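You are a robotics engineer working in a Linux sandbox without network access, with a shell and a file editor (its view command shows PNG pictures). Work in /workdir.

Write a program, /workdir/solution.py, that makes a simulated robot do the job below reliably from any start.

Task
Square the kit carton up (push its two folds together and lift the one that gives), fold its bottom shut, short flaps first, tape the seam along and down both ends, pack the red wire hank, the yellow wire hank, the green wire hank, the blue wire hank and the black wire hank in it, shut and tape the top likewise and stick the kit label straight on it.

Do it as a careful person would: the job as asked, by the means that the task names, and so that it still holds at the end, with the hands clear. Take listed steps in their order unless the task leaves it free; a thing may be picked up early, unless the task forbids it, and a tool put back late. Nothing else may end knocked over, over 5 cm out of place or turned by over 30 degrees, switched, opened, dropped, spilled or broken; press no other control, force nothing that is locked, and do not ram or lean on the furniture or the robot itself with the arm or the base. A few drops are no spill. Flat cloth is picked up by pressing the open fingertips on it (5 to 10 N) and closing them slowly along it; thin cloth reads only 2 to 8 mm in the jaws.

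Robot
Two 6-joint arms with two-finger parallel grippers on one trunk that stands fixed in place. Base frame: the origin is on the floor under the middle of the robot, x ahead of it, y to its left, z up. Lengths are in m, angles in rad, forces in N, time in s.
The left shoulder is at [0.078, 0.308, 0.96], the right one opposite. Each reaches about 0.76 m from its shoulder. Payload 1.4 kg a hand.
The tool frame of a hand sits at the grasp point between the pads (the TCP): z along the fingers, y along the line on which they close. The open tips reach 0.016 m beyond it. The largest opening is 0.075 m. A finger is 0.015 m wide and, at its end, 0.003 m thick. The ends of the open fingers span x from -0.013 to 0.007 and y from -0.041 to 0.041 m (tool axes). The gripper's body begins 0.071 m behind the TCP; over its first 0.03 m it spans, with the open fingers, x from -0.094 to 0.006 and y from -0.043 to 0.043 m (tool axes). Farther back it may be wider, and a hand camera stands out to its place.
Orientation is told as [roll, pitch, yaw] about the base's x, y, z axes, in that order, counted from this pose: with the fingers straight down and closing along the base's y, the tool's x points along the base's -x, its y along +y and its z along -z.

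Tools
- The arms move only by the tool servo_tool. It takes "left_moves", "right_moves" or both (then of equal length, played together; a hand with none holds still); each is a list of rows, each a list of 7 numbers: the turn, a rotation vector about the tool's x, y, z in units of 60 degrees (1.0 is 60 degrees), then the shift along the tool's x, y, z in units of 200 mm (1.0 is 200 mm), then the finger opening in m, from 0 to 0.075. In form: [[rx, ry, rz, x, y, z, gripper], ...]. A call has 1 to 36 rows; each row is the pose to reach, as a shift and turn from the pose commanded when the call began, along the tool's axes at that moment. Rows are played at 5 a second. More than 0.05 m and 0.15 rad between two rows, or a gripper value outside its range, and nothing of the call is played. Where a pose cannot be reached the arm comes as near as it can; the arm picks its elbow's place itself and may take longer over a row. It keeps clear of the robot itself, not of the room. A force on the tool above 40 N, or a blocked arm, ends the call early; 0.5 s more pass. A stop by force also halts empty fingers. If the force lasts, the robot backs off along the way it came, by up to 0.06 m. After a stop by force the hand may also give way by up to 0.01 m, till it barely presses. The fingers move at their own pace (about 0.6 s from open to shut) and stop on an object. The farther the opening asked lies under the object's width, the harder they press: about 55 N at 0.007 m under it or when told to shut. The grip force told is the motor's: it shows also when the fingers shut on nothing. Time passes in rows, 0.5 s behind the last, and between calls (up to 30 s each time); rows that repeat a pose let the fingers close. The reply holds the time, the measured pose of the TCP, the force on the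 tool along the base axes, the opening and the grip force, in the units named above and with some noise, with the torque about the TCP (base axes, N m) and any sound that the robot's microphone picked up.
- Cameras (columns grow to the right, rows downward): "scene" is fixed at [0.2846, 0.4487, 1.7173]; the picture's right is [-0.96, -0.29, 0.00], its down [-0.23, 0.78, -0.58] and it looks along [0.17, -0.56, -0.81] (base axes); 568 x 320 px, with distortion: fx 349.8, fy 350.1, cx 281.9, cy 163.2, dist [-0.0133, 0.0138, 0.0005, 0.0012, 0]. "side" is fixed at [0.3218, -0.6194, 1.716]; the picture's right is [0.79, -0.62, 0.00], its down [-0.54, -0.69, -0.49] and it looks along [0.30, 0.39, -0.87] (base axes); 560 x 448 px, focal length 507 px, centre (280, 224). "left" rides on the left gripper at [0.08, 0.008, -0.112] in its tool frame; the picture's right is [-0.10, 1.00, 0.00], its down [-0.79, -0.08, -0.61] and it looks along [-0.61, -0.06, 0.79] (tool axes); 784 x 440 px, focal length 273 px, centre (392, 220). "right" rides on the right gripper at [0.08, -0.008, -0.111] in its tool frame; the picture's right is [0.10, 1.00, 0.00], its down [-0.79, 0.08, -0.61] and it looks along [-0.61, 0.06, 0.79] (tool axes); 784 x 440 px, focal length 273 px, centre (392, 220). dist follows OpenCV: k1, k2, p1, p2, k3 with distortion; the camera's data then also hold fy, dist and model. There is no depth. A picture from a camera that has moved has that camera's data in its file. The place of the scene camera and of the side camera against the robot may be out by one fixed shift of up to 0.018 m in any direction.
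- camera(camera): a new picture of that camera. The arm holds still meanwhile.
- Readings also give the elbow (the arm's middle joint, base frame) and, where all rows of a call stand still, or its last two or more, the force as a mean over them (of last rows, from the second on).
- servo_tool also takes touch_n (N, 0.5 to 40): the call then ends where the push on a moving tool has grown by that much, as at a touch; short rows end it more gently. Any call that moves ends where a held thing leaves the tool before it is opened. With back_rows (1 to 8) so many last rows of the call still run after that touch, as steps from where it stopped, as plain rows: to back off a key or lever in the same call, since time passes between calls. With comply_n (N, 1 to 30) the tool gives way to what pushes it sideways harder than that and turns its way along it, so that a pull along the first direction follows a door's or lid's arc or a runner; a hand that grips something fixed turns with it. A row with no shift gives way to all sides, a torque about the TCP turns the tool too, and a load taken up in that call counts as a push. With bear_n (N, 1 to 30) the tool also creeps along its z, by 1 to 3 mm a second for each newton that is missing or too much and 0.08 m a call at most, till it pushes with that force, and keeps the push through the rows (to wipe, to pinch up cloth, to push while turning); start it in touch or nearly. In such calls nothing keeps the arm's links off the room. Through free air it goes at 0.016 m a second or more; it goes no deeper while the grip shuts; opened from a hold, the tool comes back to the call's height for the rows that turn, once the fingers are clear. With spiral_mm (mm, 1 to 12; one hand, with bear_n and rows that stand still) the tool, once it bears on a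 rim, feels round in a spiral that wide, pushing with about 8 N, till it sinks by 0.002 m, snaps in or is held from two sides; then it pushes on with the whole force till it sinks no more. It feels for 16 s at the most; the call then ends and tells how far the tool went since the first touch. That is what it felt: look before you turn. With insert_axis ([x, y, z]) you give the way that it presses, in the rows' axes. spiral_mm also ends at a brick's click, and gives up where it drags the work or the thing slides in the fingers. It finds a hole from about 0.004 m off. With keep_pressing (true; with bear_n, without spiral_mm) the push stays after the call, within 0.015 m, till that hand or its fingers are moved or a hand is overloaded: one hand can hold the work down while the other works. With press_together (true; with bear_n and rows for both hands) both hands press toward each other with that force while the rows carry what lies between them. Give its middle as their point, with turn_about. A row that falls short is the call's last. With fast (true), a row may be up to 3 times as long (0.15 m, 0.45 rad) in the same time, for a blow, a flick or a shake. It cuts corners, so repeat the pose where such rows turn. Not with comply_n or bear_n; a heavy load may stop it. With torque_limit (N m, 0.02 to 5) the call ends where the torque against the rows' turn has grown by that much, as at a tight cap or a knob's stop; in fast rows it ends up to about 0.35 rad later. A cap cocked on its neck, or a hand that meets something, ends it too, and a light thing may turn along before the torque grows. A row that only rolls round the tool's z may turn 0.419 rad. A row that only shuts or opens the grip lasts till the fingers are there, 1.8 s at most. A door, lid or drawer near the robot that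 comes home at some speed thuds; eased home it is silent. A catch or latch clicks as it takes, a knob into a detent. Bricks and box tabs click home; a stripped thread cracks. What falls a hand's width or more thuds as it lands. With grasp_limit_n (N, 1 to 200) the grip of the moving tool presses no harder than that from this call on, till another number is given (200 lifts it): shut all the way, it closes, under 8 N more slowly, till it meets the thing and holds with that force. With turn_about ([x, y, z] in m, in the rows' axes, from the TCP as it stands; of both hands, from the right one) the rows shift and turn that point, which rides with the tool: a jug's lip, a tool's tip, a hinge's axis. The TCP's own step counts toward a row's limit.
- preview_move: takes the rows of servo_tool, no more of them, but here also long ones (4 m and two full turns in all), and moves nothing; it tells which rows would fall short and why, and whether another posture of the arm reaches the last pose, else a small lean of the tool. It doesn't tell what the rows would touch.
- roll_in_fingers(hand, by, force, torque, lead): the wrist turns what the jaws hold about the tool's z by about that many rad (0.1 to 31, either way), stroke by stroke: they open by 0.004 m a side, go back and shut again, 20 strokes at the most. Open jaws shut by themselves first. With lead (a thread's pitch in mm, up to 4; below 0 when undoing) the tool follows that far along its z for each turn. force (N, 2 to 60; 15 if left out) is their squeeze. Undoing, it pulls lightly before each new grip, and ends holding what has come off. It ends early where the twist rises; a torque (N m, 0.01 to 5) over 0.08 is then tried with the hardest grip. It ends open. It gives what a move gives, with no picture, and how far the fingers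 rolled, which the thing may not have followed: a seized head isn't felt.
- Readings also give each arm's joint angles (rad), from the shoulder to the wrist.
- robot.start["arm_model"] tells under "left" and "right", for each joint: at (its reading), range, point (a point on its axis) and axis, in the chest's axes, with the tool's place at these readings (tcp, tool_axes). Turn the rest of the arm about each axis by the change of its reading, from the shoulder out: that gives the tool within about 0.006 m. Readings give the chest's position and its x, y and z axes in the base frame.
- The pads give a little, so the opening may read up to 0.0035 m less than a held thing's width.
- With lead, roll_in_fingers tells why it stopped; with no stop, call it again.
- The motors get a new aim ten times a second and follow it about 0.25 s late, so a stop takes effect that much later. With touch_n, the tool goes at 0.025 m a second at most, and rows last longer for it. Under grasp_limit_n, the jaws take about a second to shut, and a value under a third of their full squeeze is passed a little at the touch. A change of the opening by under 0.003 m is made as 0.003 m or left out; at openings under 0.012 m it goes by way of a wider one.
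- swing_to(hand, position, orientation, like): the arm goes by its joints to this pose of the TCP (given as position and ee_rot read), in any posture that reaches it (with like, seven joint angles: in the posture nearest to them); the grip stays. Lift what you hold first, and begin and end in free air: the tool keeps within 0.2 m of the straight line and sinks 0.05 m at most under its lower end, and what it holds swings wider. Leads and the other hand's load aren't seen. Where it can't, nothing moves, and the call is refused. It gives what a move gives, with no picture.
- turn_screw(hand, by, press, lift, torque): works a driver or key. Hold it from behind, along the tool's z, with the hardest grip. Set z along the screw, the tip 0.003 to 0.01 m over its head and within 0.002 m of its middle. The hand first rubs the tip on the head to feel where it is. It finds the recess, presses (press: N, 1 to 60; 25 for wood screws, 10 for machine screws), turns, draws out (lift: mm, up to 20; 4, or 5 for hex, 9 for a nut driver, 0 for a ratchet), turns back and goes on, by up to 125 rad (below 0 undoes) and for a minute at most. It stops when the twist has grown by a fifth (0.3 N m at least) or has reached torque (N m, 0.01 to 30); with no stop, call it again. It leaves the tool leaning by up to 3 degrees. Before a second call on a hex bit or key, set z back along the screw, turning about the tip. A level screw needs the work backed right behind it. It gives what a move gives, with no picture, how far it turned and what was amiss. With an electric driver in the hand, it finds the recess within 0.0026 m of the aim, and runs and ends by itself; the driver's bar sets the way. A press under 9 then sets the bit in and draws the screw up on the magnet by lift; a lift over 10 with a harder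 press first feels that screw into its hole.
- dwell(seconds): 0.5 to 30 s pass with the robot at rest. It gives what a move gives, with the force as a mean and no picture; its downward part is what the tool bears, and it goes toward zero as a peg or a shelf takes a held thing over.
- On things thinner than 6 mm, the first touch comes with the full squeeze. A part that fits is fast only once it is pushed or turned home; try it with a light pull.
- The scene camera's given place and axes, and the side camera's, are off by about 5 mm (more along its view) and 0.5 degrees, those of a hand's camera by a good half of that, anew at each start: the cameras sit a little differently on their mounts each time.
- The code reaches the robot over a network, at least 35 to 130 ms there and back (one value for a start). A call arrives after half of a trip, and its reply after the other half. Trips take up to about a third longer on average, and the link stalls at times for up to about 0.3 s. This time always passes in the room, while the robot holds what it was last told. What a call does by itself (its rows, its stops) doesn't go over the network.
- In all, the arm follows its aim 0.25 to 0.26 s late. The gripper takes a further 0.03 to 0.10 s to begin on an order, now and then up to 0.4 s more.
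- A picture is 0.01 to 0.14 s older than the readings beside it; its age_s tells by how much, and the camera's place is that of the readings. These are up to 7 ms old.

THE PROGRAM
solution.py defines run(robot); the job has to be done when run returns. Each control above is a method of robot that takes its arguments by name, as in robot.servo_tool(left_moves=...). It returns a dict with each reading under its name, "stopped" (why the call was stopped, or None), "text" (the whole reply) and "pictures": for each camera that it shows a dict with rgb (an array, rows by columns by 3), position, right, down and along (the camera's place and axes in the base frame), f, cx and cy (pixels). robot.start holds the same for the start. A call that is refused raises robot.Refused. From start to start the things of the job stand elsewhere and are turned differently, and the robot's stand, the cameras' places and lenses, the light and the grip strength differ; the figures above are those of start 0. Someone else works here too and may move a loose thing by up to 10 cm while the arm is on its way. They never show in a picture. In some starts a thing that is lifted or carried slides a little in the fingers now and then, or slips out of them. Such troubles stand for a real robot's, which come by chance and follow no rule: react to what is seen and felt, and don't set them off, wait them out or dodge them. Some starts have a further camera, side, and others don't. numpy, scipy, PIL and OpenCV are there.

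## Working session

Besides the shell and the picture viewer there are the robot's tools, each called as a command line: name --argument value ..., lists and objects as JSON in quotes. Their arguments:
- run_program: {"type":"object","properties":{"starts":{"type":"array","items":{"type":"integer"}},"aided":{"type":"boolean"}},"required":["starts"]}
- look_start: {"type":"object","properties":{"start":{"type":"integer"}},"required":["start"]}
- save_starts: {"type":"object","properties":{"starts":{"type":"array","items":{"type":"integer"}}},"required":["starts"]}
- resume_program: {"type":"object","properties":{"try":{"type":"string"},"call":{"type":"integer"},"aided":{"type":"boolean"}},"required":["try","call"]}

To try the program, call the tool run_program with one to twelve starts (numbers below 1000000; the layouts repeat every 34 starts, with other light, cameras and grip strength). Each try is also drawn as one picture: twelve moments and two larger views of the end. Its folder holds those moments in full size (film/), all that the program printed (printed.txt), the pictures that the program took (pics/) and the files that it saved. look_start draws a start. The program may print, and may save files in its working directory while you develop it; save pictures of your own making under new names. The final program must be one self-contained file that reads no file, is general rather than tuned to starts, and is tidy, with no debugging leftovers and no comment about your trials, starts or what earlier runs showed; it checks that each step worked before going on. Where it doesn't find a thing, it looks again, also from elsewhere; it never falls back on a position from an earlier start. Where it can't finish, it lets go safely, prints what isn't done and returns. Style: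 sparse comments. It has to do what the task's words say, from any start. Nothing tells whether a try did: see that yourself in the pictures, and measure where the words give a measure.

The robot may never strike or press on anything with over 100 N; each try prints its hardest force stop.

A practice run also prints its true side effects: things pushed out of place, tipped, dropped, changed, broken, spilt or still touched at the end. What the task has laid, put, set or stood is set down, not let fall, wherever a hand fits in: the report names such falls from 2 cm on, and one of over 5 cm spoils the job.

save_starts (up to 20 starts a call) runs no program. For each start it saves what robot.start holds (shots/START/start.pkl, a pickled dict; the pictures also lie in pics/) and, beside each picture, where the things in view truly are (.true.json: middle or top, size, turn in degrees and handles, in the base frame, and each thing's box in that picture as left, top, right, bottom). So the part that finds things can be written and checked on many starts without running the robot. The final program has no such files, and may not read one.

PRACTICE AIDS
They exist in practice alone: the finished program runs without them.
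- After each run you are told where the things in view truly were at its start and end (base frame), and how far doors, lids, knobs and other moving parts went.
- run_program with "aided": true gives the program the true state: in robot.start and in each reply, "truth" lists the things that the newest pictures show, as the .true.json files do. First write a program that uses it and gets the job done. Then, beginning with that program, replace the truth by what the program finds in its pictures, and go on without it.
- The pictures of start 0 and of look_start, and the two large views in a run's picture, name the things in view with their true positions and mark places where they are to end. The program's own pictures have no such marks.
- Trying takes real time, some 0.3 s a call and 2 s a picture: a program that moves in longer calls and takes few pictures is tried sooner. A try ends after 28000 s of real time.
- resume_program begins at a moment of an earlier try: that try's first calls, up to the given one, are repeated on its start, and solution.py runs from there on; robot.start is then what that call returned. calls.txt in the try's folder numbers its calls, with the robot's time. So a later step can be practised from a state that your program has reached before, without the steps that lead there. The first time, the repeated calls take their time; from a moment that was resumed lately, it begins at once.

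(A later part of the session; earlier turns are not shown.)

run_program --starts '[44,55,56,35,43,49,59,66,0,17,18,24]' --aided true

```text
start 44: the program ran to its end; ended at 833 s after 625 calls; force stops 0; side effects: none; picture: runs/091_start44/film.png
truly, at the start (base frame, m): kit carton middle [0.334, -0.246, 0.742], turned -5.0 degrees; wire hank middle [0.324, -0.028, 0.753], turned 53.0 degrees; kit carton inside top [0.331, -0.286, 0.813], turned -5.0 degrees; wire hank middle [0.289, 0.094, 0.753], turned 92.0 degrees; wire hank middle [0.431, 0.225, 0.753], turned 66.0 degrees; wire hank middle [0.425, -0.06, 0.753], turned -174.0 degrees; wire hank middle [0.523, 0.05, 0.753], turned -174.0 degrees; kit label middle [0.508, -0.068, 0.815], turned -99.0 degrees; kit carton left wall middle [0.304, -0.244, 0.748], turned to 2.0 degrees (shut 90.0, open 0.0); kit carton left bottom flap middle [0.298, -0.321, 0.748], turned to 0.0 degrees (shut 90.0, open 0.0); kit carton left top flap middle [0.31, -0.167, 0.748], turned to 0.0 degrees (shut 90.0, open 0.0); kit carton front bottom flap middle [0.327, -0.328, 0.742], turned to 0.0 degrees (shut 90.0, open 0.0); kit carton front top flap middle [0.341, -0.165, 0.742], turned to 0.0 degrees (shut 90.0, open 0.0); tote middle [0.418, 0.597, 0.782], turned -90.0 degrees; kit carton back wall middle [0.473, -0.258, 0.751], turned to 178.0 degrees (shut 90.0, open 0.0); kit carton back bottom flap middle [0.467, -0.339, 0.751], turned to 0.0 degrees (shut 90.0, open 0.0)
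truly, at the end (base frame, m): kit carton middle [0.408, -0.282, 0.787], turned -171.0 degrees; wire hank middle [0.438, -0.252, 0.76], turned -66.0 degrees; kit carton inside top [0.396, -0.211, 0.748], turned -171.0 degrees; wire hank middle [0.468, -0.212, 0.76], turned 11.0 degrees; wire hank middle [0.392, -0.178, 0.757], turned 142.0 degrees; wire hank middle [0.385, -0.251, 0.755], turned 82.0 degrees; kit label middle [0.883, -0.116, 0.743], turned -106.0 degrees; kit carton front top flap middle [0.408, -0.282, 0.869], turned to -0.9 degrees (shut 90.0, open 0.0); kit carton left top flap middle [0.459, -0.202, 0.83], turned to 89.5 degrees (shut 90.0, open 0.0); kit carton back top flap middle [0.379, -0.142, 0.869], turned to 1.0 degrees (shut 90.0, open 0.0); kit carton right top flap middle [0.328, -0.221, 0.833], turned to 84.7 degrees (shut 90.0, open 0.0); kit carton left wall middle [0.494, -0.194, 0.788], turned to 87.5 degrees (shut 90.0, open 0.0); kit carton front bottom flap middle [0.402, -0.246, 0.742], turned to 90.1 degrees (shut 90.0, open 0.0); kit carton left bottom flap middle [0.459, -0.202, 0.746], turned to 89.8 degrees (shut 90.0, open 0.0); kit carton back wall middle [0.379, -0.141, 0.788], turned to 92.5 degrees (shut 90.0, open 0.0); kit carton right wall middle [0.293, -0.228, 0.788], turned to 87.5 degrees (shut 90.0, open 0.0)
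truly, parts that move: kit carton left wall turns from 90 (shut) to 0 (open) degrees: 2 at the start, 2 to 99.3 on the way, 87.5 at the end; kit carton left bottom flap turns from 90 (shut) to 0 (open) degrees: 0 at the start, 0 to 155.3 on the way, 89.8 at the end; kit carton left top flap turns from 90 (shut) to 0 (open) degrees: 0 at the start, -0.4 to 151.8 on the way, 89.5 at the end; kit carton front bottom flap turns from 90 (shut) to 0 (open) degrees: 0 at the start, -1.5 to 90.8 on the way, 90.1 at the end; kit carton front top flap turns from 90 (shut) to 0 (open) degrees: 0 at the start, -2.9 to 14.3 on the way, -0.9 at the end; kit carton back wall turns from 90 (shut) to 0 (open) degrees: 178 at the start, 45 to 178 on the way, 92.5 at the end; kit carton back bottom flap turns from 90 (shut) to 0 (open) degrees: 0 at the start, -22 to 90.9 on the way, 89.9 at the end; kit carton back top flap turns from 90 (shut) to 0 (open) degrees: 0 at the start, -1.4 to 4 on the way, 1 at the end
FAILED Failed('the box cannot be set in its place')

start 55: the program ran to its end; ended at 470 s after 295 calls; force stops 0; side effects: kit carton back bottom is still touched; picture: runs/091_start55/film.png
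truly, at the start (base frame, m): kit carton middle [0.354, -0.106, 0.742], turned -87.0 degrees; wire hank middle [0.318, 0.046, 0.753], turned 94.0 degrees; kit carton inside top [0.314, -0.107, 0.813], turned -87.0 degrees; wire hank middle [0.358, 0.347, 0.753], turned -122.0 degrees; wire hank middle [0.463, 0.288, 0.753], turned 72.0 degrees; wire hank middle [0.494, 0.128, 0.753], turned -35.0 degrees; wire hank middle [0.372, 0.215, 0.753], turned 45.0 degrees; kit label middle [0.588, 0.215, 0.815], turned -107.0 degrees; kit carton left bottom flap middle [0.275, -0.079, 0.748], turned to 0.0 degrees (shut 90.0, open 0.0); kit carton front bottom flap middle [0.273, -0.109, 0.742], turned to 0.0 degrees (shut 90.0, open 0.0); kit carton left wall middle [0.353, -0.075, 0.748], turned to 2.0 degrees (shut 90.0, open 0.0); kit carton left top flap middle [0.43, -0.072, 0.748], turned to 0.0 degrees (shut 90.0, open 0.0); kit carton front top flap middle [0.435, -0.102, 0.742], turned to 0.0 degrees (shut 90.0, open 0.0); kit carton back bottom flap middle [0.279, -0.249, 0.751], turned to 0.0 degrees (shut 90.0, open 0.0); kit carton back wall middle [0.36, -0.245, 0.751], turned to 178.0 degrees (shut 90.0, open 0.0); kit carton back top flap middle [0.441, -0.242, 0.751], turned to 0.0 degrees (shut 90.0, open 0.0)
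truly, at the end (base frame, m): kit carton middle [0.414, 0.028, 0.856], turned -159.0 degrees; wire hank middle [0.318, 0.046, 0.753], turned 94.0 degrees; kit carton inside top [0.44, -0.039, 0.896], turned -159.0 degrees; wire hank middle [0.358, 0.347, 0.753], turned -122.0 degrees; wire hank middle [0.463, 0.288, 0.753], turned 72.0 degrees; wire hank middle [0.494, 0.128, 0.753], turned -35.0 degrees; wire hank middle [0.372, 0.215, 0.753], turned 45.0 degrees; kit label middle [0.588, 0.215, 0.815], turned -107.0 degrees; kit carton right bottom flap middle [0.378, -0.062, 0.897], turned to 92.5 degrees (shut 90.0, open 0.0); kit carton right wall middle [0.345, -0.075, 0.856], turned to 89.9 degrees (shut 90.0, open 0.0); kit carton back bottom flap middle [0.453, -0.072, 0.902], turned to 90.5 degrees (shut 90.0, open 0.0); kit carton front bottom flap middle [0.427, -0.005, 0.902], turned to 90.4 degrees (shut 90.0, open 0.0); kit carton back wall middle [0.465, -0.106, 0.856], turned to 90.1 degrees (shut 90.0, open 0.0); kit carton left bottom flap middle [0.501, -0.015, 0.896], turned to 94.2 degrees (shut 90.0, open 0.0); kit carton right top flap middle [0.344, -0.075, 0.779], turned to 0.0 degrees (shut 90.0, open 0.0); kit carton back top flap middle [0.465, -0.105, 0.775], turned to 1.6 degrees (shut 90.0, open 0.0)
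truly, parts that move: kit carton left bottom flap turns from 90 (shut) to 0 (open) degrees: 0 at the start, 0 to 159.1 on the way, 94.2 at the end; kit carton front bottom flap turns from 90 (shut) to 0 (open) degrees: 0 at the start, 0 to 90.5 on the way, 90.4 at the end; kit carton left wall turns from 90 (shut) to 0 (open) degrees: 2 at the start, 2 to 100.2 on the way, 89.9 at the end; kit carton left top flap turns from 90 (shut) to 0 (open) degrees: 0 at the start, 0 to 0 on the way, 0 at the end; kit carton front top flap turns from 90 (shut) to 0 (open) degrees: 0 at the start, 0 to 1.6 on the way, 1.6 at the end; kit carton back bottom flap turns from 90 (shut) to 0 (open) degrees: 0 at the start, -23.5 to 90.8 on the way, 90.5 at the end; kit carton back wall turns from 90 (shut) to 0 (open) degrees: 178 at the start, 45 to 178 on the way, 90.1 at the end; kit carton back top flap turns from 90 (shut) to 0 (open) degrees: 0 at the start, -0.5 to 1.6 on the way, 1.6 at the end
FAILED Failed('the tape does not lie as it should')

start 56: the program ran to its end; ended at 523 s after 333 calls; force stops 0; side effects: kit carton back bottom is still touched; picture: runs/091_start56/film.png
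truly, at the start (base frame, m): kit carton middle [0.55, -0.163, 0.742], turned -120.0 degrees; wire hank middle [0.506, 0.321, 0.753], turned -136.0 degrees; kit carton inside top [0.516, -0.143, 0.813], turned -120.0 degrees; wire hank middle [0.717, -0.042, 0.753], turned -18.0 degrees; wire hank middle [0.426, 0.216, 0.753], turned -47.0 degrees; wire hank middle [0.563, 0.128, 0.753], turned 73.0 degrees; wire hank middle [0.456, 0.11, 0.753], turned -6.0 degrees; kit label middle [0.716, 0.1, 0.815], turned -62.0 degrees; kit carton back bottom flap middle [0.409, -0.243, 0.751], turned to 0.0 degrees (shut 90.0, open 0.0); kit carton right bottom flap middle [0.397, -0.271, 0.744], turned to -0.0 degrees (shut 90.0, open 0.0); kit carton front bottom flap middle [0.48, -0.122, 0.742], turned to 0.0 degrees (shut 90.0, open 0.0); kit carton left bottom flap middle [0.498, -0.098, 0.748], turned to 0.0 degrees (shut 90.0, open 0.0); kit carton back wall middle [0.479, -0.284, 0.751], turned to 178.0 degrees (shut 90.0, open 0.0); kit carton right wall middle [0.464, -0.31, 0.744], turned to 2.0 degrees (shut 90.0, open 0.0); kit carton left wall middle [0.565, -0.137, 0.748], turned to 2.0 degrees (shut 90.0, open 0.0); tote middle [0.568, 0.697, 0.782], turned -90.0 degrees
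truly, at the end (base frame, m): kit carton middle [0.467, -0.047, 0.856], turned -170.0 degrees; wire hank middle [0.506, 0.321, 0.753], turned -136.0 degrees; kit carton inside top [0.479, -0.117, 0.896], turned -170.0 degrees; wire hank middle [0.408, 0.093, 0.753], turned -54.0 degrees; wire hank middle [0.426, 0.216, 0.753], turned -47.0 degrees; wire hank middle [0.563, 0.128, 0.753], turned 73.0 degrees; wire hank middle [0.456, 0.11, 0.753], turned -6.0 degrees; kit label middle [0.716, 0.1, 0.815], turned -62.0 degrees; kit carton right bottom flap middle [0.413, -0.129, 0.896], turned to 93.0 degrees (shut 90.0, open 0.0); kit carton right wall middle [0.378, -0.135, 0.856], turned to 89.3 degrees (shut 90.0, open 0.0); kit carton back bottom flap middle [0.484, -0.153, 0.902], turned to 90.5 degrees (shut 90.0, open 0.0); kit carton front bottom flap middle [0.473, -0.082, 0.902], turned to 90.5 degrees (shut 90.0, open 0.0); kit carton back wall middle [0.49, -0.188, 0.856], turned to 90.7 degrees (shut 90.0, open 0.0); kit carton left bottom flap middle [0.544, -0.106, 0.896], turned to 93.5 degrees (shut 90.0, open 0.0); kit carton right top flap middle [0.378, -0.135, 0.779], turned to -0.0 degrees (shut 90.0, open 0.0); kit carton back top flap middle [0.49, -0.186, 0.775], turned to 3.5 degrees (shut 90.0, open 0.0)
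truly, parts that move: kit carton back bottom flap turns from 90 (shut) to 0 (open) degrees: 0 at the start, -22.2 to 90.7 on the way, 90.5 at the end; kit carton right bottom flap turns from 90 (shut) to 0 (open) degrees: -0 at the start, -0 to 156.8 on the way, 93 at the end; kit carton front bottom flap turns from 90 (shut) to 0 (open) degrees: 0 at the start, 0 to 90.6 on the way, 90.5 at the end; kit carton left bottom flap turns from 90 (shut) to 0 (open) degrees: 0 at the start, 0 to 157.9 on the way, 93.5 at the end; kit carton back wall turns from 90 (shut) to 0 (open) degrees: 178 at the start, 45 to 178 on the way, 90.7 at the end; kit carton right wall turns from 90 (shut) to 0 (open) degrees: 2 at the start, 2 to 135 on the way, 89.3 at the end; kit carton left wall turns from 90 (shut) to 0 (open) degrees: 2 at the start, 2 to 98.8 on the way, 89.3 at the end; kit carton back top flap turns from 90 (shut) to 0 (open) degrees: 0 at the start, -1.8 to 3.5 on the way, 3.5 at the end
FAILED Failed('the tape does not lie as it should')

start 35: the program ran to its end; ended at 792 s after 535 calls; force stops 0; side effects: none; picture: runs/091_start35/film.png
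truly, at the start (base frame, m): wire hank middle [0.359, 0.211, 0.753], turned -12.0 degrees; kit carton inside top [0.506, -0.068, 0.813], turned -173.0 degrees; wire hank middle [0.456, 0.174, 0.753], turned 29.0 degrees; wire hank middle [0.366, 0.363, 0.753], turned 41.0 degrees; wire hank middle [0.465, 0.083, 0.753], turned -2.0 degrees; wire hank middle [0.455, 0.261, 0.753], turned 154.0 degrees; kit label middle [0.561, 0.173, 0.815], turned -90.0 degrees; kit carton back bottom flap middle [0.362, -0.044, 0.751], turned to 0.0 degrees (shut 90.0, open 0.0); kit carton back wall middle [0.372, -0.125, 0.751], turned to 178.0 degrees (shut 90.0, open 0.0); kit carton right bottom flap middle [0.332, -0.052, 0.744], turned to -0.0 degrees (shut 90.0, open 0.0); kit carton right top flap middle [0.352, -0.205, 0.744], turned to -0.0 degrees (shut 90.0, open 0.0); kit carton back top flap middle [0.382, -0.205, 0.751], turned to 0.0 degrees (shut 90.0, open 0.0); kit carton front bottom flap middle [0.501, -0.027, 0.742], turned to 0.0 degrees (shut 90.0, open 0.0); kit carton left bottom flap middle [0.531, -0.027, 0.748], turned to 0.0 degrees (shut 90.0, open 0.0); kit carton left wall middle [0.541, -0.103, 0.748], turned to 2.0 degrees (shut 90.0, open 0.0); kit carton front top flap middle [0.521, -0.188, 0.742], turned to 0.0 degrees (shut 90.0, open 0.0)
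truly, at the end (base frame, m): kit carton middle [0.451, -0.064, 0.787], turned 4.0 degrees; kit label middle [0.486, -0.16, 0.835], turned -84.0 degrees; kit carton left top flap middle [0.391, -0.14, 0.828], turned to 91.5 degrees (shut 90.0, open 0.0); kit carton back top flap middle [0.459, -0.171, 0.833], turned to 90.4 degrees (shut 90.0, open 0.0); kit carton left wall middle [0.355, -0.143, 0.787], turned to 89.9 degrees (shut 90.0, open 0.0); kit carton back wall middle [0.462, -0.207, 0.787], turned to 90.1 degrees (shut 90.0, open 0.0); kit carton front top flap middle [0.454, -0.099, 0.833], turned to 90.4 degrees (shut 90.0, open 0.0); kit carton right top flap middle [0.523, -0.131, 0.827], turned to 93.1 degrees (shut 90.0, open 0.0); red tape gun middle [0.47, -0.476, 0.769], turned 8.0 degrees; kit carton right wall middle [0.558, -0.128, 0.787], turned to 89.9 degrees (shut 90.0, open 0.0); label feeder middle [0.599, 0.173, 0.777], turned -90.0 degrees
truly, parts that move: kit carton back bottom flap turns from 90 (shut) to 0 (open) degrees: 0 at the start, -23.1 to 90.6 on the way, 90 at the end; kit carton back wall turns from 90 (shut) to 0 (open) degrees: 178 at the start, 45 to 178 on the way, 90.1 at the end; kit carton right bottom flap turns from 90 (shut) to 0 (open) degrees: -0 at the start, -0 to 153.4 on the way, 89.9 at the end; kit carton right top flap turns from 90 (shut) to 0 (open) degrees: -0 at the start, -16.3 to 157.2 on the way, 93.1 at the end; kit carton back top flap turns from 90 (shut) to 0 (open) degrees: 0 at the start, -2.3 to 90.6 on the way, 90.4 at the end; kit carton front bottom flap turns from 90 (shut) to 0 (open) degrees: 0 at the start, -1.5 to 90.5 on the way, 90 at the end; kit carton left bottom flap turns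 from 90 (shut) to 0 (open) degrees: 0 at the start, 0 to 156.1 on the way, 89.9 at the end; kit carton left wall turns from 90 (shut) to 0 (open) degrees: 2 at the start, 2 to 101.4 on the way, 89.9 at the end

start 43: the program ran to its end; ended at 856 s after 570 calls; force stops 0; side effects: none; picture: runs/091_start43/film.png
truly, at the start (base frame, m): kit carton middle [0.485, -0.114, 0.742], turned -86.0 degrees; wire hank middle [0.388, 0.039, 0.753], turned 70.0 degrees; kit carton inside top [0.446, -0.117, 0.813], turned -86.0 degrees; wire hank middle [0.381, 0.135, 0.753], turned -161.0 degrees; wire hank middle [0.443, 0.31, 0.753], turned -176.0 degrees; wire hank middle [0.486, 0.184, 0.753], turned -25.0 degrees; wire hank middle [0.549, 0.293, 0.753], turned 98.0 degrees; kit label middle [0.596, 0.096, 0.815], turned -114.0 degrees; kit carton left bottom flap middle [0.406, -0.089, 0.748], turned to 0.0 degrees (shut 90.0, open 0.0); kit carton front bottom flap middle [0.404, -0.119, 0.742], turned to 0.0 degrees (shut 90.0, open 0.0); kit carton left wall middle [0.483, -0.084, 0.748], turned to 2.0 degrees (shut 90.0, open 0.0); kit carton back bottom flap middle [0.413, -0.259, 0.751], turned to 0.0 degrees (shut 90.0, open 0.0); kit carton right bottom flap middle [0.419, -0.289, 0.744], turned to -0.0 degrees (shut 90.0, open 0.0); kit carton back wall middle [0.494, -0.254, 0.751], turned to 178.0 degrees (shut 90.0, open 0.0); kit carton left top flap middle [0.561, -0.079, 0.748], turned to 0.0 degrees (shut 90.0, open 0.0); tote middle [0.518, 0.697, 0.782], turned -90.0 degrees
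truly, at the end (base frame, m): kit carton middle [0.387, 0.026, 0.787], turned -41.0 degrees; wire hank middle [0.385, -0.02, 0.76], turned 50.0 degrees; wire hank middle [0.335, -0.075, 0.759], turned -10.0 degrees; wire hank middle [0.352, -0.023, 0.766], turned -44.0 degrees; kit label middle [0.596, 0.096, 0.815], turned -114.0 degrees; kit carton back top flap middle [0.312, -0.062, 0.855], turned to 51.7 degrees (shut 90.0, open 0.0); kit carton front top flap middle [0.369, 0.005, 0.857], turned to 48.6 degrees (shut 90.0, open 0.0); kit carton left top flap middle [0.29, 0.014, 0.828], turned to 92.0 degrees (shut 90.0, open 0.0); kit carton right top flap middle [0.391, -0.072, 0.827], turned to 92.9 degrees (shut 90.0, open 0.0); kit carton back wall middle [0.294, -0.084, 0.787], turned to 90.2 degrees (shut 90.0, open 0.0); kit carton right wall middle [0.418, -0.095, 0.787], turned to 89.8 degrees (shut 90.0, open 0.0); kit carton left wall middle [0.263, 0.037, 0.787], turned to 89.8 degrees (shut 90.0, open 0.0); kit carton back bottom flap middle [0.317, -0.057, 0.742], turned to 90.0 degrees (shut 90.0, open 0.0); kit carton right bottom flap middle [0.391, -0.072, 0.745], turned to 89.7 degrees (shut 90.0, open 0.0); kit carton front bottom flap middle [0.364, -0.001, 0.742], turned to 90.0 degrees (shut 90.0, open 0.0); label feeder middle [0.631, 0.081, 0.777], turned -114.0 degrees
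truly, parts that move: kit carton left bottom flap turns from 90 (shut) to 0 (open) degrees: 0 at the start, 0 to 158.7 on the way, 90 at the end; kit carton front bottom flap turns from 90 (shut) to 0 (open) degrees: 0 at the start, -2.7 to 90.6 on the way, 90 at the end; kit carton left wall turns from 90 (shut) to 0 (open) degrees: 2 at the start, 2 to 100.7 on the way, 89.8 at the end; kit carton back bottom flap turns from 90 (shut) to 0 (open) degrees: 0 at the start, -23.3 to 90.9 on the way, 90 at the end; kit carton right bottom flap turns from 90 (shut) to 0 (open) degrees: -0 at the start, -0 to 156.7 on the way, 89.7 at the end; kit carton back wall turns from 90 (shut) to 0 (open) degrees: 178 at the start, 45 to 178 on the way, 90.2 at the end; kit carton left top flap turns from 90 (shut) to 0 (open) degrees: 0 at the start, 0 to 154.7 on the way, 92 at the end; kit carton front top flap turns from 90 (shut) to 0 (open) degrees: 0 at the start, -1 to 90.8 on the way, 48.6 at the end
FAILED Failed('the right hand cannot reach [ 0.32  -0.055  0.908] [0.85 0.75 1.13 1.63 0.42 1.64]')

start 49: the program ran to its end; ended at 723 s after 498 calls; force stops 0; side effects: none; picture: runs/091_start49/film.png
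truly, at the start (base frame, m): kit carton middle [0.398, -0.177, 0.742], turned -90.0 degrees; wire hank middle [0.257, -0.043, 0.753], turned -42.0 degrees; kit carton inside top [0.358, -0.177, 0.813], turned -90.0 degrees; wire hank middle [0.288, 0.06, 0.753], turned -4.0 degrees; wire hank middle [0.39, 0.21, 0.753], turned -103.0 degrees; wire hank middle [0.47, -0.038, 0.753], turned -103.0 degrees; wire hank middle [0.404, 0.08, 0.753], turned 93.0 degrees; kit label middle [0.511, 0.073, 0.815], turned -90.0 degrees; kit carton left bottom flap middle [0.321, -0.147, 0.748], turned to 0.0 degrees (shut 90.0, open 0.0); kit carton front bottom flap middle [0.317, -0.177, 0.742], turned to 0.0 degrees (shut 90.0, open 0.0); kit carton left wall middle [0.398, -0.147, 0.748], turned to 2.0 degrees (shut 90.0, open 0.0); kit carton back bottom flap middle [0.317, -0.317, 0.751], turned to 0.0 degrees (shut 90.0, open 0.0); kit carton left top flap middle [0.475, -0.147, 0.748], turned to 0.0 degrees (shut 90.0, open 0.0); kit carton front top flap middle [0.479, -0.177, 0.742], turned to 0.0 degrees (shut 90.0, open 0.0); kit carton back wall middle [0.398, -0.317, 0.751], turned to 178.0 degrees (shut 90.0, open 0.0); label feeder middle [0.549, 0.073, 0.777], turned -90.0 degrees
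truly, at the end (base frame, m): kit carton middle [0.444, -0.193, 0.787], turned -173.0 degrees; kit label middle [0.429, -0.156, 0.835], turned -82.0 degrees; kit carton right top flap middle [0.366, -0.13, 0.827], turned to 93.9 degrees (shut 90.0, open 0.0); kit carton front top flap middle [0.439, -0.158, 0.833], turned to 90.5 degrees (shut 90.0, open 0.0); kit carton right wall middle [0.331, -0.135, 0.787], turned to 88.2 degrees (shut 90.0, open 0.0); kit carton back top flap middle [0.426, -0.087, 0.833], turned to 89.9 degrees (shut 90.0, open 0.0); kit carton left top flap middle [0.498, -0.115, 0.827], turned to 92.7 degrees (shut 90.0, open 0.0); kit carton back wall middle [0.421, -0.052, 0.787], turned to 91.8 degrees (shut 90.0, open 0.0); kit carton left wall middle [0.533, -0.109, 0.787], turned to 88.2 degrees (shut 90.0, open 0.0); red tape gun middle [0.417, -0.58, 0.769], turned 12.0 degrees; label feeder middle [0.549, 0.073, 0.777], turned -90.0 degrees; tote middle [0.418, 0.647, 0.782], turned -90.0 degrees
truly, parts that move: kit carton left bottom flap turns from 90 (shut) to 0 (open) degrees: 0 at the start, 0 to 156.9 on the way, 89.9 at the end; kit carton front bottom flap turns from 90 (shut) to 0 (open) degrees: 0 at the start, -1.5 to 90.4 on the way, 90.1 at the end; kit carton left wall turns from 90 (shut) to 0 (open) degrees: 2 at the start, 2 to 94.8 on the way, 88.2 at the end; kit carton back bottom flap turns from 90 (shut) to 0 (open) degrees: 0 at the start, -22.6 to 90.6 on the way, 90 at the end; kit carton left top flap turns from 90 (shut) to 0 (open) degrees: 0 at the start, 0 to 150.5 on the way, 92.7 at the end; kit carton front top flap turns from 90 (shut) to 0 (open) degrees: 0 at the start, -2.5 to 90.6 on the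 way, 90.5 at the end; kit carton back wall turns from 90 (shut) to 0 (open) degrees: 178 at the start, 45 to 178 on the way, 91.8 at the end; kit carton back top flap turns from 90 (shut) to 0 (open) degrees: 0 at the start, -2.3 to 90.5 on the way, 89.9 at the end

start 59: the program ran to its end; ended at 701 s after 490 calls; force stops 1, the hardest at 40 N; side effects: none; picture: runs/091_start59/film.png
truly, at the start (base frame, m): kit carton middle [0.438, -0.191, 0.742], turned -7.0 degrees; wire hank middle [0.418, 0.115, 0.753], turned 180.0 degrees; kit carton inside top [0.433, -0.23, 0.813], turned -7.0 degrees; wire hank middle [0.366, 0.201, 0.753], turned -122.0 degrees; wire hank middle [0.463, 0.35, 0.753], turned -90.0 degrees; wire hank middle [0.526, 0.115, 0.753], turned 62.0 degrees; wire hank middle [0.504, 0.256, 0.753], turned 106.0 degrees; kit label middle [0.601, 0.268, 0.815], turned -115.0 degrees; kit carton left top flap middle [0.418, -0.11, 0.748], turned to 0.0 degrees (shut 90.0, open 0.0); kit carton left wall middle [0.408, -0.187, 0.748], turned to 2.0 degrees (shut 90.0, open 0.0); kit carton front top flap middle [0.449, -0.11, 0.742], turned to 0.0 degrees (shut 90.0, open 0.0); kit carton left bottom flap middle [0.398, -0.264, 0.748], turned to 0.0 degrees (shut 90.0, open 0.0); kit carton front bottom flap middle [0.427, -0.272, 0.742], turned to 0.0 degrees (shut 90.0, open 0.0); kit carton back top flap middle [0.587, -0.128, 0.751], turned to 0.0 degrees (shut 90.0, open 0.0); kit carton back wall middle [0.577, -0.209, 0.751], turned to 178.0 degrees (shut 90.0, open 0.0); kit carton right top flap middle [0.617, -0.136, 0.744], turned to -0.0 degrees (shut 90.0, open 0.0)
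truly, at the end (base frame, m): kit carton middle [0.413, -0.092, 0.787], turned 17.0 degrees; kit label middle [0.434, -0.131, 0.835], turned -72.0 degrees; kit carton left top flap middle [0.373, -0.179, 0.828], turned to 91.1 degrees (shut 90.0, open 0.0); kit carton left wall middle [0.339, -0.19, 0.787], turned to 88.8 degrees (shut 90.0, open 0.0); kit carton back top flap middle [0.448, -0.194, 0.833], turned to 90.4 degrees (shut 90.0, open 0.0); kit carton front top flap middle [0.424, -0.126, 0.833], turned to 90.4 degrees (shut 90.0, open 0.0); kit carton back wall middle [0.459, -0.228, 0.787], turned to 91.2 degrees (shut 90.0, open 0.0); kit carton right top flap middle [0.499, -0.141, 0.827], turned to 94.0 degrees (shut 90.0, open 0.0); kit carton right wall middle [0.533, -0.13, 0.787], turned to 88.8 degrees (shut 90.0, open 0.0); red tape gun middle [0.518, -0.458, 0.769], turned -9.0 degrees; label feeder middle [0.635, 0.252, 0.777], turned -115.0 degrees
truly, parts that move: kit carton left top flap turns from 90 (shut) to 0 (open) degrees: 0 at the start, 0 to 147 on the way, 91.1 at the end; kit carton left wall turns from 90 (shut) to 0 (open) degrees: 2 at the start, 2 to 99.4 on the way, 88.8 at the end; kit carton front top flap turns from 90 (shut) to 0 (open) degrees: 0 at the start, -0.9 to 90.5 on the way, 90.4 at the end; kit carton left bottom flap turns from 90 (shut) to 0 (open) degrees: 0 at the start, 0 to 155.3 on the way, 89.9 at the end; kit carton front bottom flap turns from 90 (shut) to 0 (open) degrees: 0 at the start, -2.4 to 90.5 on the way, 90 at the end; kit carton back top flap turns from 90 (shut) to 0 (open) degrees: 0 at the start, -1.5 to 90.7 on the way, 90.4 at the end; kit carton back wall turns from 90 (shut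) to 0 (open) degrees: 178 at the start, 45 to 178 on the way, 91.2 at the end; kit carton right top flap turns from 90 (shut) to 0 (open) degrees: -0 at the start, -15.1 to 159.1 on the way, 94 at the end

start 66: the program ran to its end; ended at 938 s after 641 calls; force stops 0; side effects: kit carton back top is still touched; picture: runs/091_start66/film.png
truly, at the start (base frame, m): kit carton middle [0.408, -0.311, 0.742], turned -88.0 degrees; wire hank middle [0.41, -0.151, 0.753], turned -46.0 degrees; kit carton inside top [0.369, -0.312, 0.813], turned -88.0 degrees; wire hank middle [0.303, 0.204, 0.753], turned 100.0 degrees; wire hank middle [0.423, -0.019, 0.753], turned -132.0 degrees; wire hank middle [0.438, 0.121, 0.753], turned 69.0 degrees; wire hank middle [0.306, -0.08, 0.753], turned 99.0 degrees; kit label middle [0.581, -0.04, 0.815], turned -118.0 degrees; kit carton left bottom flap middle [0.33, -0.284, 0.748], turned to 0.0 degrees (shut 90.0, open 0.0); kit carton front bottom flap middle [0.327, -0.314, 0.742], turned to 0.0 degrees (shut 90.0, open 0.0); kit carton left wall middle [0.407, -0.281, 0.748], turned to 2.0 degrees (shut 90.0, open 0.0); kit carton left top flap middle [0.485, -0.278, 0.748], turned to 0.0 degrees (shut 90.0, open 0.0); kit carton back bottom flap middle [0.332, -0.454, 0.751], turned to 0.0 degrees (shut 90.0, open 0.0); kit carton front top flap middle [0.49, -0.308, 0.742], turned to 0.0 degrees (shut 90.0, open 0.0); kit carton back wall middle [0.414, -0.451, 0.751], turned to 178.0 degrees (shut 90.0, open 0.0); kit carton right bottom flap middle [0.338, -0.484, 0.744], turned to -0.0 degrees (shut 90.0, open 0.0)
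truly, at the end (base frame, m): kit carton middle [0.513, -0.138, 0.787], turned 7.0 degrees; kit label middle [0.581, -0.04, 0.815], turned -118.0 degrees; kit carton left top flap middle [0.454, -0.217, 0.829], turned to 89.7 degrees (shut 90.0, open 0.0); kit carton left wall middle [0.419, -0.221, 0.788], turned to 90.6 degrees (shut 90.0, open 0.0); kit carton back top flap middle [0.523, -0.245, 0.833], turned to 90.0 degrees (shut 90.0, open 0.0); kit carton front top flap middle [0.517, -0.173, 0.833], turned to 89.8 degrees (shut 90.0, open 0.0); kit carton back wall middle [0.528, -0.281, 0.788], turned to 89.4 degrees (shut 90.0, open 0.0); kit carton front bottom flap middle [0.517, -0.173, 0.742], turned to 89.9 degrees (shut 90.0, open 0.0); red tape gun middle [0.566, -0.747, 0.769], turned 46.0 degrees; label feeder middle [0.615, -0.058, 0.777], turned -118.0 degrees; carton leaflet middle [0.852, -0.205, 0.873], turned -87.0 degrees
truly, parts that move: kit carton left bottom flap turns from 90 (shut) to 0 (open) degrees: 0 at the start, 0 to 156.6 on the way, 89.8 at the end; kit carton front bottom flap turns from 90 (shut) to 0 (open) degrees: 0 at the start, 0 to 90.4 on the way, 89.9 at the end; kit carton left wall turns from 90 (shut) to 0 (open) degrees: 2 at the start, 2 to 100.1 on the way, 90.6 at the end; kit carton left top flap turns from 90 (shut) to 0 (open) degrees: 0 at the start, 0 to 150.5 on the way, 89.7 at the end; kit carton back bottom flap turns from 90 (shut) to 0 (open) degrees: 0 at the start, -23.6 to 90.6 on the way, 89.9 at the end; kit carton front top flap turns from 90 (shut) to 0 (open) degrees: 0 at the start, -0.5 to 90.6 on the way, 89.8 at the end; kit carton back wall turns from 90 (shut) to 0 (open) degrees: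 178 at the start, 45 to 178 on the way, 89.4 at the end; kit carton right bottom flap turns from 90 (shut) to 0 (open) degrees: -0 at the start, -0 to 150.7 on the way, 89.7 at the end
FAILED Failed('the right hand cannot reach [ 0.54  -0.806  0.826] [-0.93  1.44  0.22  1.15 -0.71 -1.76]')

start 0: the program ran to its end; ended at 517 s after 410 calls; force stops 0; side effects: none; picture: runs/091_start0/film.png
truly, at the start (base frame, m): kit carton middle [0.487, -0.304, 0.742], turned -66.0 degrees; wire hank middle [0.512, 0.037, 0.753], turned -13.0 degrees; kit carton inside top [0.451, -0.32, 0.813], turned -66.0 degrees; wire hank middle [0.521, 0.194, 0.753], turned -65.0 degrees; wire hank middle [0.437, 0.031, 0.753], turned -93.0 degrees; wire hank middle [0.429, -0.08, 0.753], turned 142.0 degrees; wire hank middle [0.656, 0.089, 0.753], turned 46.0 degrees; kit label middle [0.631, -0.057, 0.815], turned -72.0 degrees; kit carton left bottom flap middle [0.404, -0.309, 0.748], turned to 0.0 degrees (shut 90.0, open 0.0); kit carton front bottom flap middle [0.413, -0.338, 0.742], turned to 0.0 degrees (shut 90.0, open 0.0); kit carton left wall middle [0.474, -0.277, 0.748], turned to 2.0 degrees (shut 90.0, open 0.0); kit carton left top flap middle [0.545, -0.245, 0.748], turned to 0.0 degrees (shut 90.0, open 0.0); kit carton front top flap middle [0.561, -0.271, 0.742], turned to 0.0 degrees (shut 90.0, open 0.0); kit carton back bottom flap middle [0.47, -0.465, 0.751], turned to 0.0 degrees (shut 90.0, open 0.0); kit carton back wall middle [0.544, -0.432, 0.751], turned to 178.0 degrees (shut 90.0, open 0.0); tote middle [0.568, 0.547, 0.782], turned -90.0 degrees
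truly, at the end (base frame, m): kit carton middle [0.478, -0.055, 0.856], turned -177.0 degrees; wire hank middle [0.413, 0.166, 0.753], turned -63.0 degrees; kit carton inside top [0.482, -0.127, 0.896], turned -177.0 degrees; wire hank middle [0.521, 0.194, 0.753], turned -65.0 degrees; wire hank middle [0.383, 0.051, 0.753], turned 11.0 degrees; wire hank middle [0.534, 0.049, 0.753], turned -155.0 degrees; wire hank middle [0.466, 0.096, 0.753], turned 27.0 degrees; kit label middle [0.631, -0.057, 0.815], turned -72.0 degrees; kit carton back bottom flap middle [0.479, -0.17, 0.923], turned to 53.4 degrees (shut 90.0, open 0.0); kit carton right bottom flap middle [0.413, -0.131, 0.897], turned to 92.0 degrees (shut 90.0, open 0.0); kit carton front bottom flap middle [0.479, -0.083, 0.923], turned to 53.2 degrees (shut 90.0, open 0.0); kit carton back wall middle [0.48, -0.199, 0.856], turned to 92.2 degrees (shut 90.0, open 0.0); kit carton left bottom flap middle [0.545, -0.122, 0.896], turned to 93.0 degrees (shut 90.0, open 0.0); kit carton right wall middle [0.377, -0.132, 0.856], turned to 87.8 degrees (shut 90.0, open 0.0); kit carton left wall middle [0.581, -0.122, 0.856], turned to 87.8 degrees (shut 90.0, open 0.0); kit carton back top flap middle [0.48, -0.199, 0.775], turned to -0.5 degrees (shut 90.0, open 0.0)
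truly, parts that move: kit carton left bottom flap turns from 90 (shut) to 0 (open) degrees: 0 at the start, 0 to 157.9 on the way, 93 at the end; kit carton front bottom flap turns from 90 (shut) to 0 (open) degrees: 0 at the start, -2.2 to 90.5 on the way, 53.2 at the end; kit carton left wall turns from 90 (shut) to 0 (open) degrees: 2 at the start, 2 to 98.6 on the way, 87.8 at the end; kit carton left top flap turns from 90 (shut) to 0 (open) degrees: 0 at the start, 0 to 0 on the way, 0 at the end; kit carton front top flap turns from 90 (shut) to 0 (open) degrees: 0 at the start, -0.4 to 3.8 on the way, 1.6 at the end; kit carton back bottom flap turns from 90 (shut) to 0 (open) degrees: 0 at the start, -21.3 to 90.7 on the way, 53.4 at the end; kit carton back wall turns from 90 (shut) to 0 (open) degrees: 178 at the start, 45 to 178 on the way, 92.2 at the end; kit carton back top flap turns from 90 (shut) to 0 (open) degrees: 0 at the start, -2.9 to 1.7 on the way, -0.5 at the end
FAILED Failed('the box cannot be set in its place')

start 17: the program ran to its end; ended at 784 s after 630 calls; force stops 0; side effects: kit label is still touched; picture: runs/091_start17/film.png
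truly, at the start (base frame, m): kit carton middle [0.496, -0.238, 0.742], turned -96.0 degrees; wire hank middle [0.415, 0.016, 0.753], turned -38.0 degrees; kit carton inside top [0.456, -0.234, 0.813], turned -96.0 degrees; wire hank middle [0.547, 0.068, 0.753], turned 117.0 degrees; wire hank middle [0.573, 0.193, 0.753], turned 134.0 degrees; wire hank middle [0.406, -0.084, 0.753], turned 91.0 degrees; wire hank middle [0.514, -0.045, 0.753], turned 134.0 degrees; kit label middle [0.702, 0.046, 0.815], turned -111.0 degrees; kit carton left bottom flap middle [0.422, -0.2, 0.748], turned to 0.0 degrees (shut 90.0, open 0.0); kit carton front bottom flap middle [0.415, -0.229, 0.742], turned to 0.0 degrees (shut 90.0, open 0.0); kit carton left wall middle [0.499, -0.208, 0.748], turned to 2.0 degrees (shut 90.0, open 0.0); kit carton back bottom flap middle [0.4, -0.368, 0.751], turned to 0.0 degrees (shut 90.0, open 0.0); tote middle [0.568, 0.597, 0.782], turned -90.0 degrees; kit carton back wall middle [0.481, -0.377, 0.751], turned to 178.0 degrees (shut 90.0, open 0.0); kit carton left top flap middle [0.576, -0.216, 0.748], turned to 0.0 degrees (shut 90.0, open 0.0); kit carton front top flap middle [0.576, -0.246, 0.742], turned to 0.0 degrees (shut 90.0, open 0.0)
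truly, at the end (base frame, m): kit carton middle [0.458, -0.061, 0.787], turned 8.0 degrees; kit label middle [0.482, -0.106, 0.869], turned -87.0 degrees; kit carton front top flap middle [0.463, -0.096, 0.833], turned to 90.4 degrees (shut 90.0, open 0.0); kit carton left top flap middle [0.404, -0.141, 0.828], turned to 91.2 degrees (shut 90.0, open 0.0); kit carton back top flap middle [0.475, -0.168, 0.833], turned to 90.4 degrees (shut 90.0, open 0.0); kit carton right top flap middle [0.535, -0.123, 0.826], turned to 94.4 degrees (shut 90.0, open 0.0); kit carton left wall middle [0.368, -0.146, 0.787], turned to 89.2 degrees (shut 90.0, open 0.0); kit carton back wall middle [0.48, -0.203, 0.787], turned to 90.8 degrees (shut 90.0, open 0.0); kit carton right wall middle [0.57, -0.118, 0.787], turned to 89.2 degrees (shut 90.0, open 0.0); label feeder middle [0.737, 0.032, 0.777], turned -111.0 degrees
truly, parts that move: kit carton left bottom flap turns from 90 (shut) to 0 (open) degrees: 0 at the start, 0 to 155.6 on the way, 89.9 at the end; kit carton front bottom flap turns from 90 (shut) to 0 (open) degrees: 0 at the start, -1.6 to 90.5 on the way, 90 at the end; kit carton left wall turns from 90 (shut) to 0 (open) degrees: 2 at the start, 2 to 98.1 on the way, 89.2 at the end; kit carton back bottom flap turns from 90 (shut) to 0 (open) degrees: 0 at the start, -21 to 90.5 on the way, 90 at the end; kit carton back wall turns from 90 (shut) to 0 (open) degrees: 178 at the start, 45 to 178 on the way, 90.8 at the end; kit carton left top flap turns from 90 (shut) to 0 (open) degrees: 0 at the start, 0 to 151.5 on the way, 91.2 at the end; kit carton front top flap turns from 90 (shut) to 0 (open) degrees: 0 at the start, -1.5 to 90.6 on the way, 90.4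 at the end; kit carton back top flap turns from 90 (shut) to 0 (open) degrees: 0 at the start, -3 to 90.7 on the way, 90.4 at the end
FAILED Failed('the label is not on the box')

start 18: the program ran to its end; ended at 769 s after 528 calls; force stops 0; side effects: none; picture: runs/091_start18/film.png
truly, at the start (base frame, m): kit carton middle [0.503, -0.293, 0.742], turned -101.0 degrees; wire hank middle [0.378, 0.178, 0.753], turned 35.0 degrees; kit carton inside top [0.464, -0.286, 0.813], turned -101.0 degrees; wire hank middle [0.431, -0.03, 0.753], turned -162.0 degrees; wire hank middle [0.397, 0.084, 0.753], turned -169.0 degrees; wire hank middle [0.504, -0.128, 0.753], turned -102.0 degrees; wire hank middle [0.539, 0.077, 0.753], turned -7.0 degrees; kit label middle [0.639, -0.14, 0.815], turned -83.0 degrees; kit carton left bottom flap middle [0.432, -0.249, 0.748], turned to 0.0 degrees (shut 90.0, open 0.0); kit carton front bottom flap middle [0.423, -0.278, 0.742], turned to 0.0 degrees (shut 90.0, open 0.0); kit carton back bottom flap middle [0.397, -0.416, 0.751], turned to 0.0 degrees (shut 90.0, open 0.0); kit carton left wall middle [0.508, -0.264, 0.748], turned to 2.0 degrees (shut 90.0, open 0.0); kit carton right bottom flap middle [0.395, -0.446, 0.744], turned to -0.0 degrees (shut 90.0, open 0.0); kit carton back wall middle [0.477, -0.431, 0.751], turned to 178.0 degrees (shut 90.0, open 0.0); tote middle [0.518, 0.547, 0.782], turned -90.0 degrees; kit carton right wall middle [0.471, -0.461, 0.744], turned to 2.0 degrees (shut 90.0, open 0.0)
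truly, at the end (base frame, m): kit carton middle [0.439, -0.16, 0.787], turned -166.0 degrees; kit label middle [0.425, -0.115, 0.835], turned -74.0 degrees; kit carton right top flap middle [0.357, -0.106, 0.827], turned to 93.9 degrees (shut 90.0, open 0.0); kit carton front top flap middle [0.43, -0.126, 0.833], turned to 90.6 degrees (shut 90.0, open 0.0); kit carton right wall middle [0.323, -0.114, 0.787], turned to 89.9 degrees (shut 90.0, open 0.0); kit carton back top flap middle [0.413, -0.055, 0.833], turned to 90.4 degrees (shut 90.0, open 0.0); kit carton left top flap middle [0.486, -0.075, 0.827], turned to 93.4 degrees (shut 90.0, open 0.0); kit carton back wall middle [0.405, -0.021, 0.787], turned to 90.1 degrees (shut 90.0, open 0.0); kit carton left wall middle [0.521, -0.066, 0.787], turned to 89.9 degrees (shut 90.0, open 0.0); tote middle [0.518, 0.547, 0.782], turned -90.0 degrees
truly, parts that move: kit carton left bottom flap turns from 90 (shut) to 0 (open) degrees: 0 at the start, 0 to 157.9 on the way, 90 at the end; kit carton front bottom flap turns from 90 (shut) to 0 (open) degrees: 0 at the start, 0 to 90.9 on the way, 90.3 at the end; kit carton back bottom flap turns from 90 (shut) to 0 (open) degrees: 0 at the start, -20.6 to 90.9 on the way, 90 at the end; kit carton left wall turns from 90 (shut) to 0 (open) degrees: 2 at the start, 2 to 95.1 on the way, 89.9 at the end; kit carton right bottom flap turns from 90 (shut) to 0 (open) degrees: -0 at the start, -0 to 155 on the way, 89.7 at the end; kit carton back wall turns from 90 (shut) to 0 (open) degrees: 178 at the start, 45 to 178 on the way, 90.1 at the end; kit carton right wall turns from 90 (shut) to 0 (open) degrees: 2 at the start, 2 to 135 on the way, 89.9 at the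 end; kit carton left top flap turns from 90 (shut) to 0 (open) degrees: 0 at the start, 0 to 147.5 on the way, 93.4 at the end

start 24: the program ran to its end; ended at 806 s after 534 calls; force stops 0; side effects: none; picture: runs/091_start24/film.png
truly, at the start (base frame, m): kit carton middle [0.528, -0.191, 0.742], turned -78.0 degrees; wire hank middle [0.373, -0.063, 0.753], turned 153.0 degrees; kit carton inside top [0.49, -0.2, 0.813], turned -78.0 degrees; wire hank middle [0.681, 0.16, 0.753], turned 41.0 degrees; wire hank middle [0.527, 0.024, 0.753], turned -29.0 degrees; wire hank middle [0.376, 0.074, 0.753], turned -107.0 degrees; wire hank middle [0.489, 0.147, 0.753], turned -59.0 degrees; kit label middle [0.629, 0.005, 0.815], turned -84.0 degrees; kit carton left bottom flap middle [0.446, -0.179, 0.748], turned to 0.0 degrees (shut 90.0, open 0.0); kit carton front bottom flap middle [0.449, -0.209, 0.742], turned to 0.0 degrees (shut 90.0, open 0.0); kit carton left wall middle [0.522, -0.162, 0.748], turned to 2.0 degrees (shut 90.0, open 0.0); kit carton back bottom flap middle [0.479, -0.345, 0.751], turned to 0.0 degrees (shut 90.0, open 0.0); kit carton left top flap middle [0.598, -0.145, 0.748], turned to 0.0 degrees (shut 90.0, open 0.0); tote middle [0.518, 0.697, 0.782], turned -90.0 degrees; kit carton front top flap middle [0.608, -0.174, 0.742], turned to 0.0 degrees (shut 90.0, open 0.0); kit carton back wall middle [0.558, -0.328, 0.751], turned to 178.0 degrees (shut 90.0, open 0.0)
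truly, at the end (base frame, m): kit carton middle [0.452, -0.068, 0.787], turned 5.0 degrees; kit label middle [0.46, -0.177, 0.835], turned -85.0 degrees; kit carton left top flap middle [0.393, -0.145, 0.828], turned to 91.7 degrees (shut 90.0, open 0.0); kit carton back top flap middle [0.463, -0.175, 0.833], turned to 90.5 degrees (shut 90.0, open 0.0); kit carton left wall middle [0.358, -0.148, 0.787], turned to 89.3 degrees (shut 90.0, open 0.0); kit carton back wall middle [0.466, -0.211, 0.787], turned to 90.7 degrees (shut 90.0, open 0.0); kit carton front top flap middle [0.455, -0.103, 0.833], turned to 90.4 degrees (shut 90.0, open 0.0); kit carton right top flap middle [0.525, -0.134, 0.827], turned to 94.0 degrees (shut 90.0, open 0.0); kit carton right wall middle [0.561, -0.131, 0.787], turned to 89.3 degrees (shut 90.0, open 0.0); red tape gun middle [0.538, -0.542, 0.769], turned 11.0 degrees
truly, parts that move: kit carton left bottom flap turns from 90 (shut) to 0 (open) degrees: 0 at the start, 0 to 155.4 on the way, 89.7 at the end; kit carton front bottom flap turns from 90 (shut) to 0 (open) degrees: 0 at the start, 0 to 90.5 on the way, 90 at the end; kit carton left wall turns from 90 (shut) to 0 (open) degrees: 2 at the start, 2 to 98.9 on the way, 89.3 at the end; kit carton back bottom flap turns from 90 (shut) to 0 (open) degrees: 0 at the start, -22.3 to 90.6 on the way, 90 at the end; kit carton left top flap turns from 90 (shut) to 0 (open) degrees: 0 at the start, 0 to 150.3 on the way, 91.7 at the end; kit carton front top flap turns from 90 (shut) to 0 (open) degrees: 0 at the start, -1.5 to 90.5 on the way, 90.4 at the end; kit carton back wall turns from 90 (shut) to 0 (open) degrees: 178 at the start, 45 to 178 on the way, 90.7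 at the end; kit carton back top flap turns from 90 (shut) to 0 (open) degrees: 0 at the start, -2.6 to 90.6 on the way, 90.5 at the end
```

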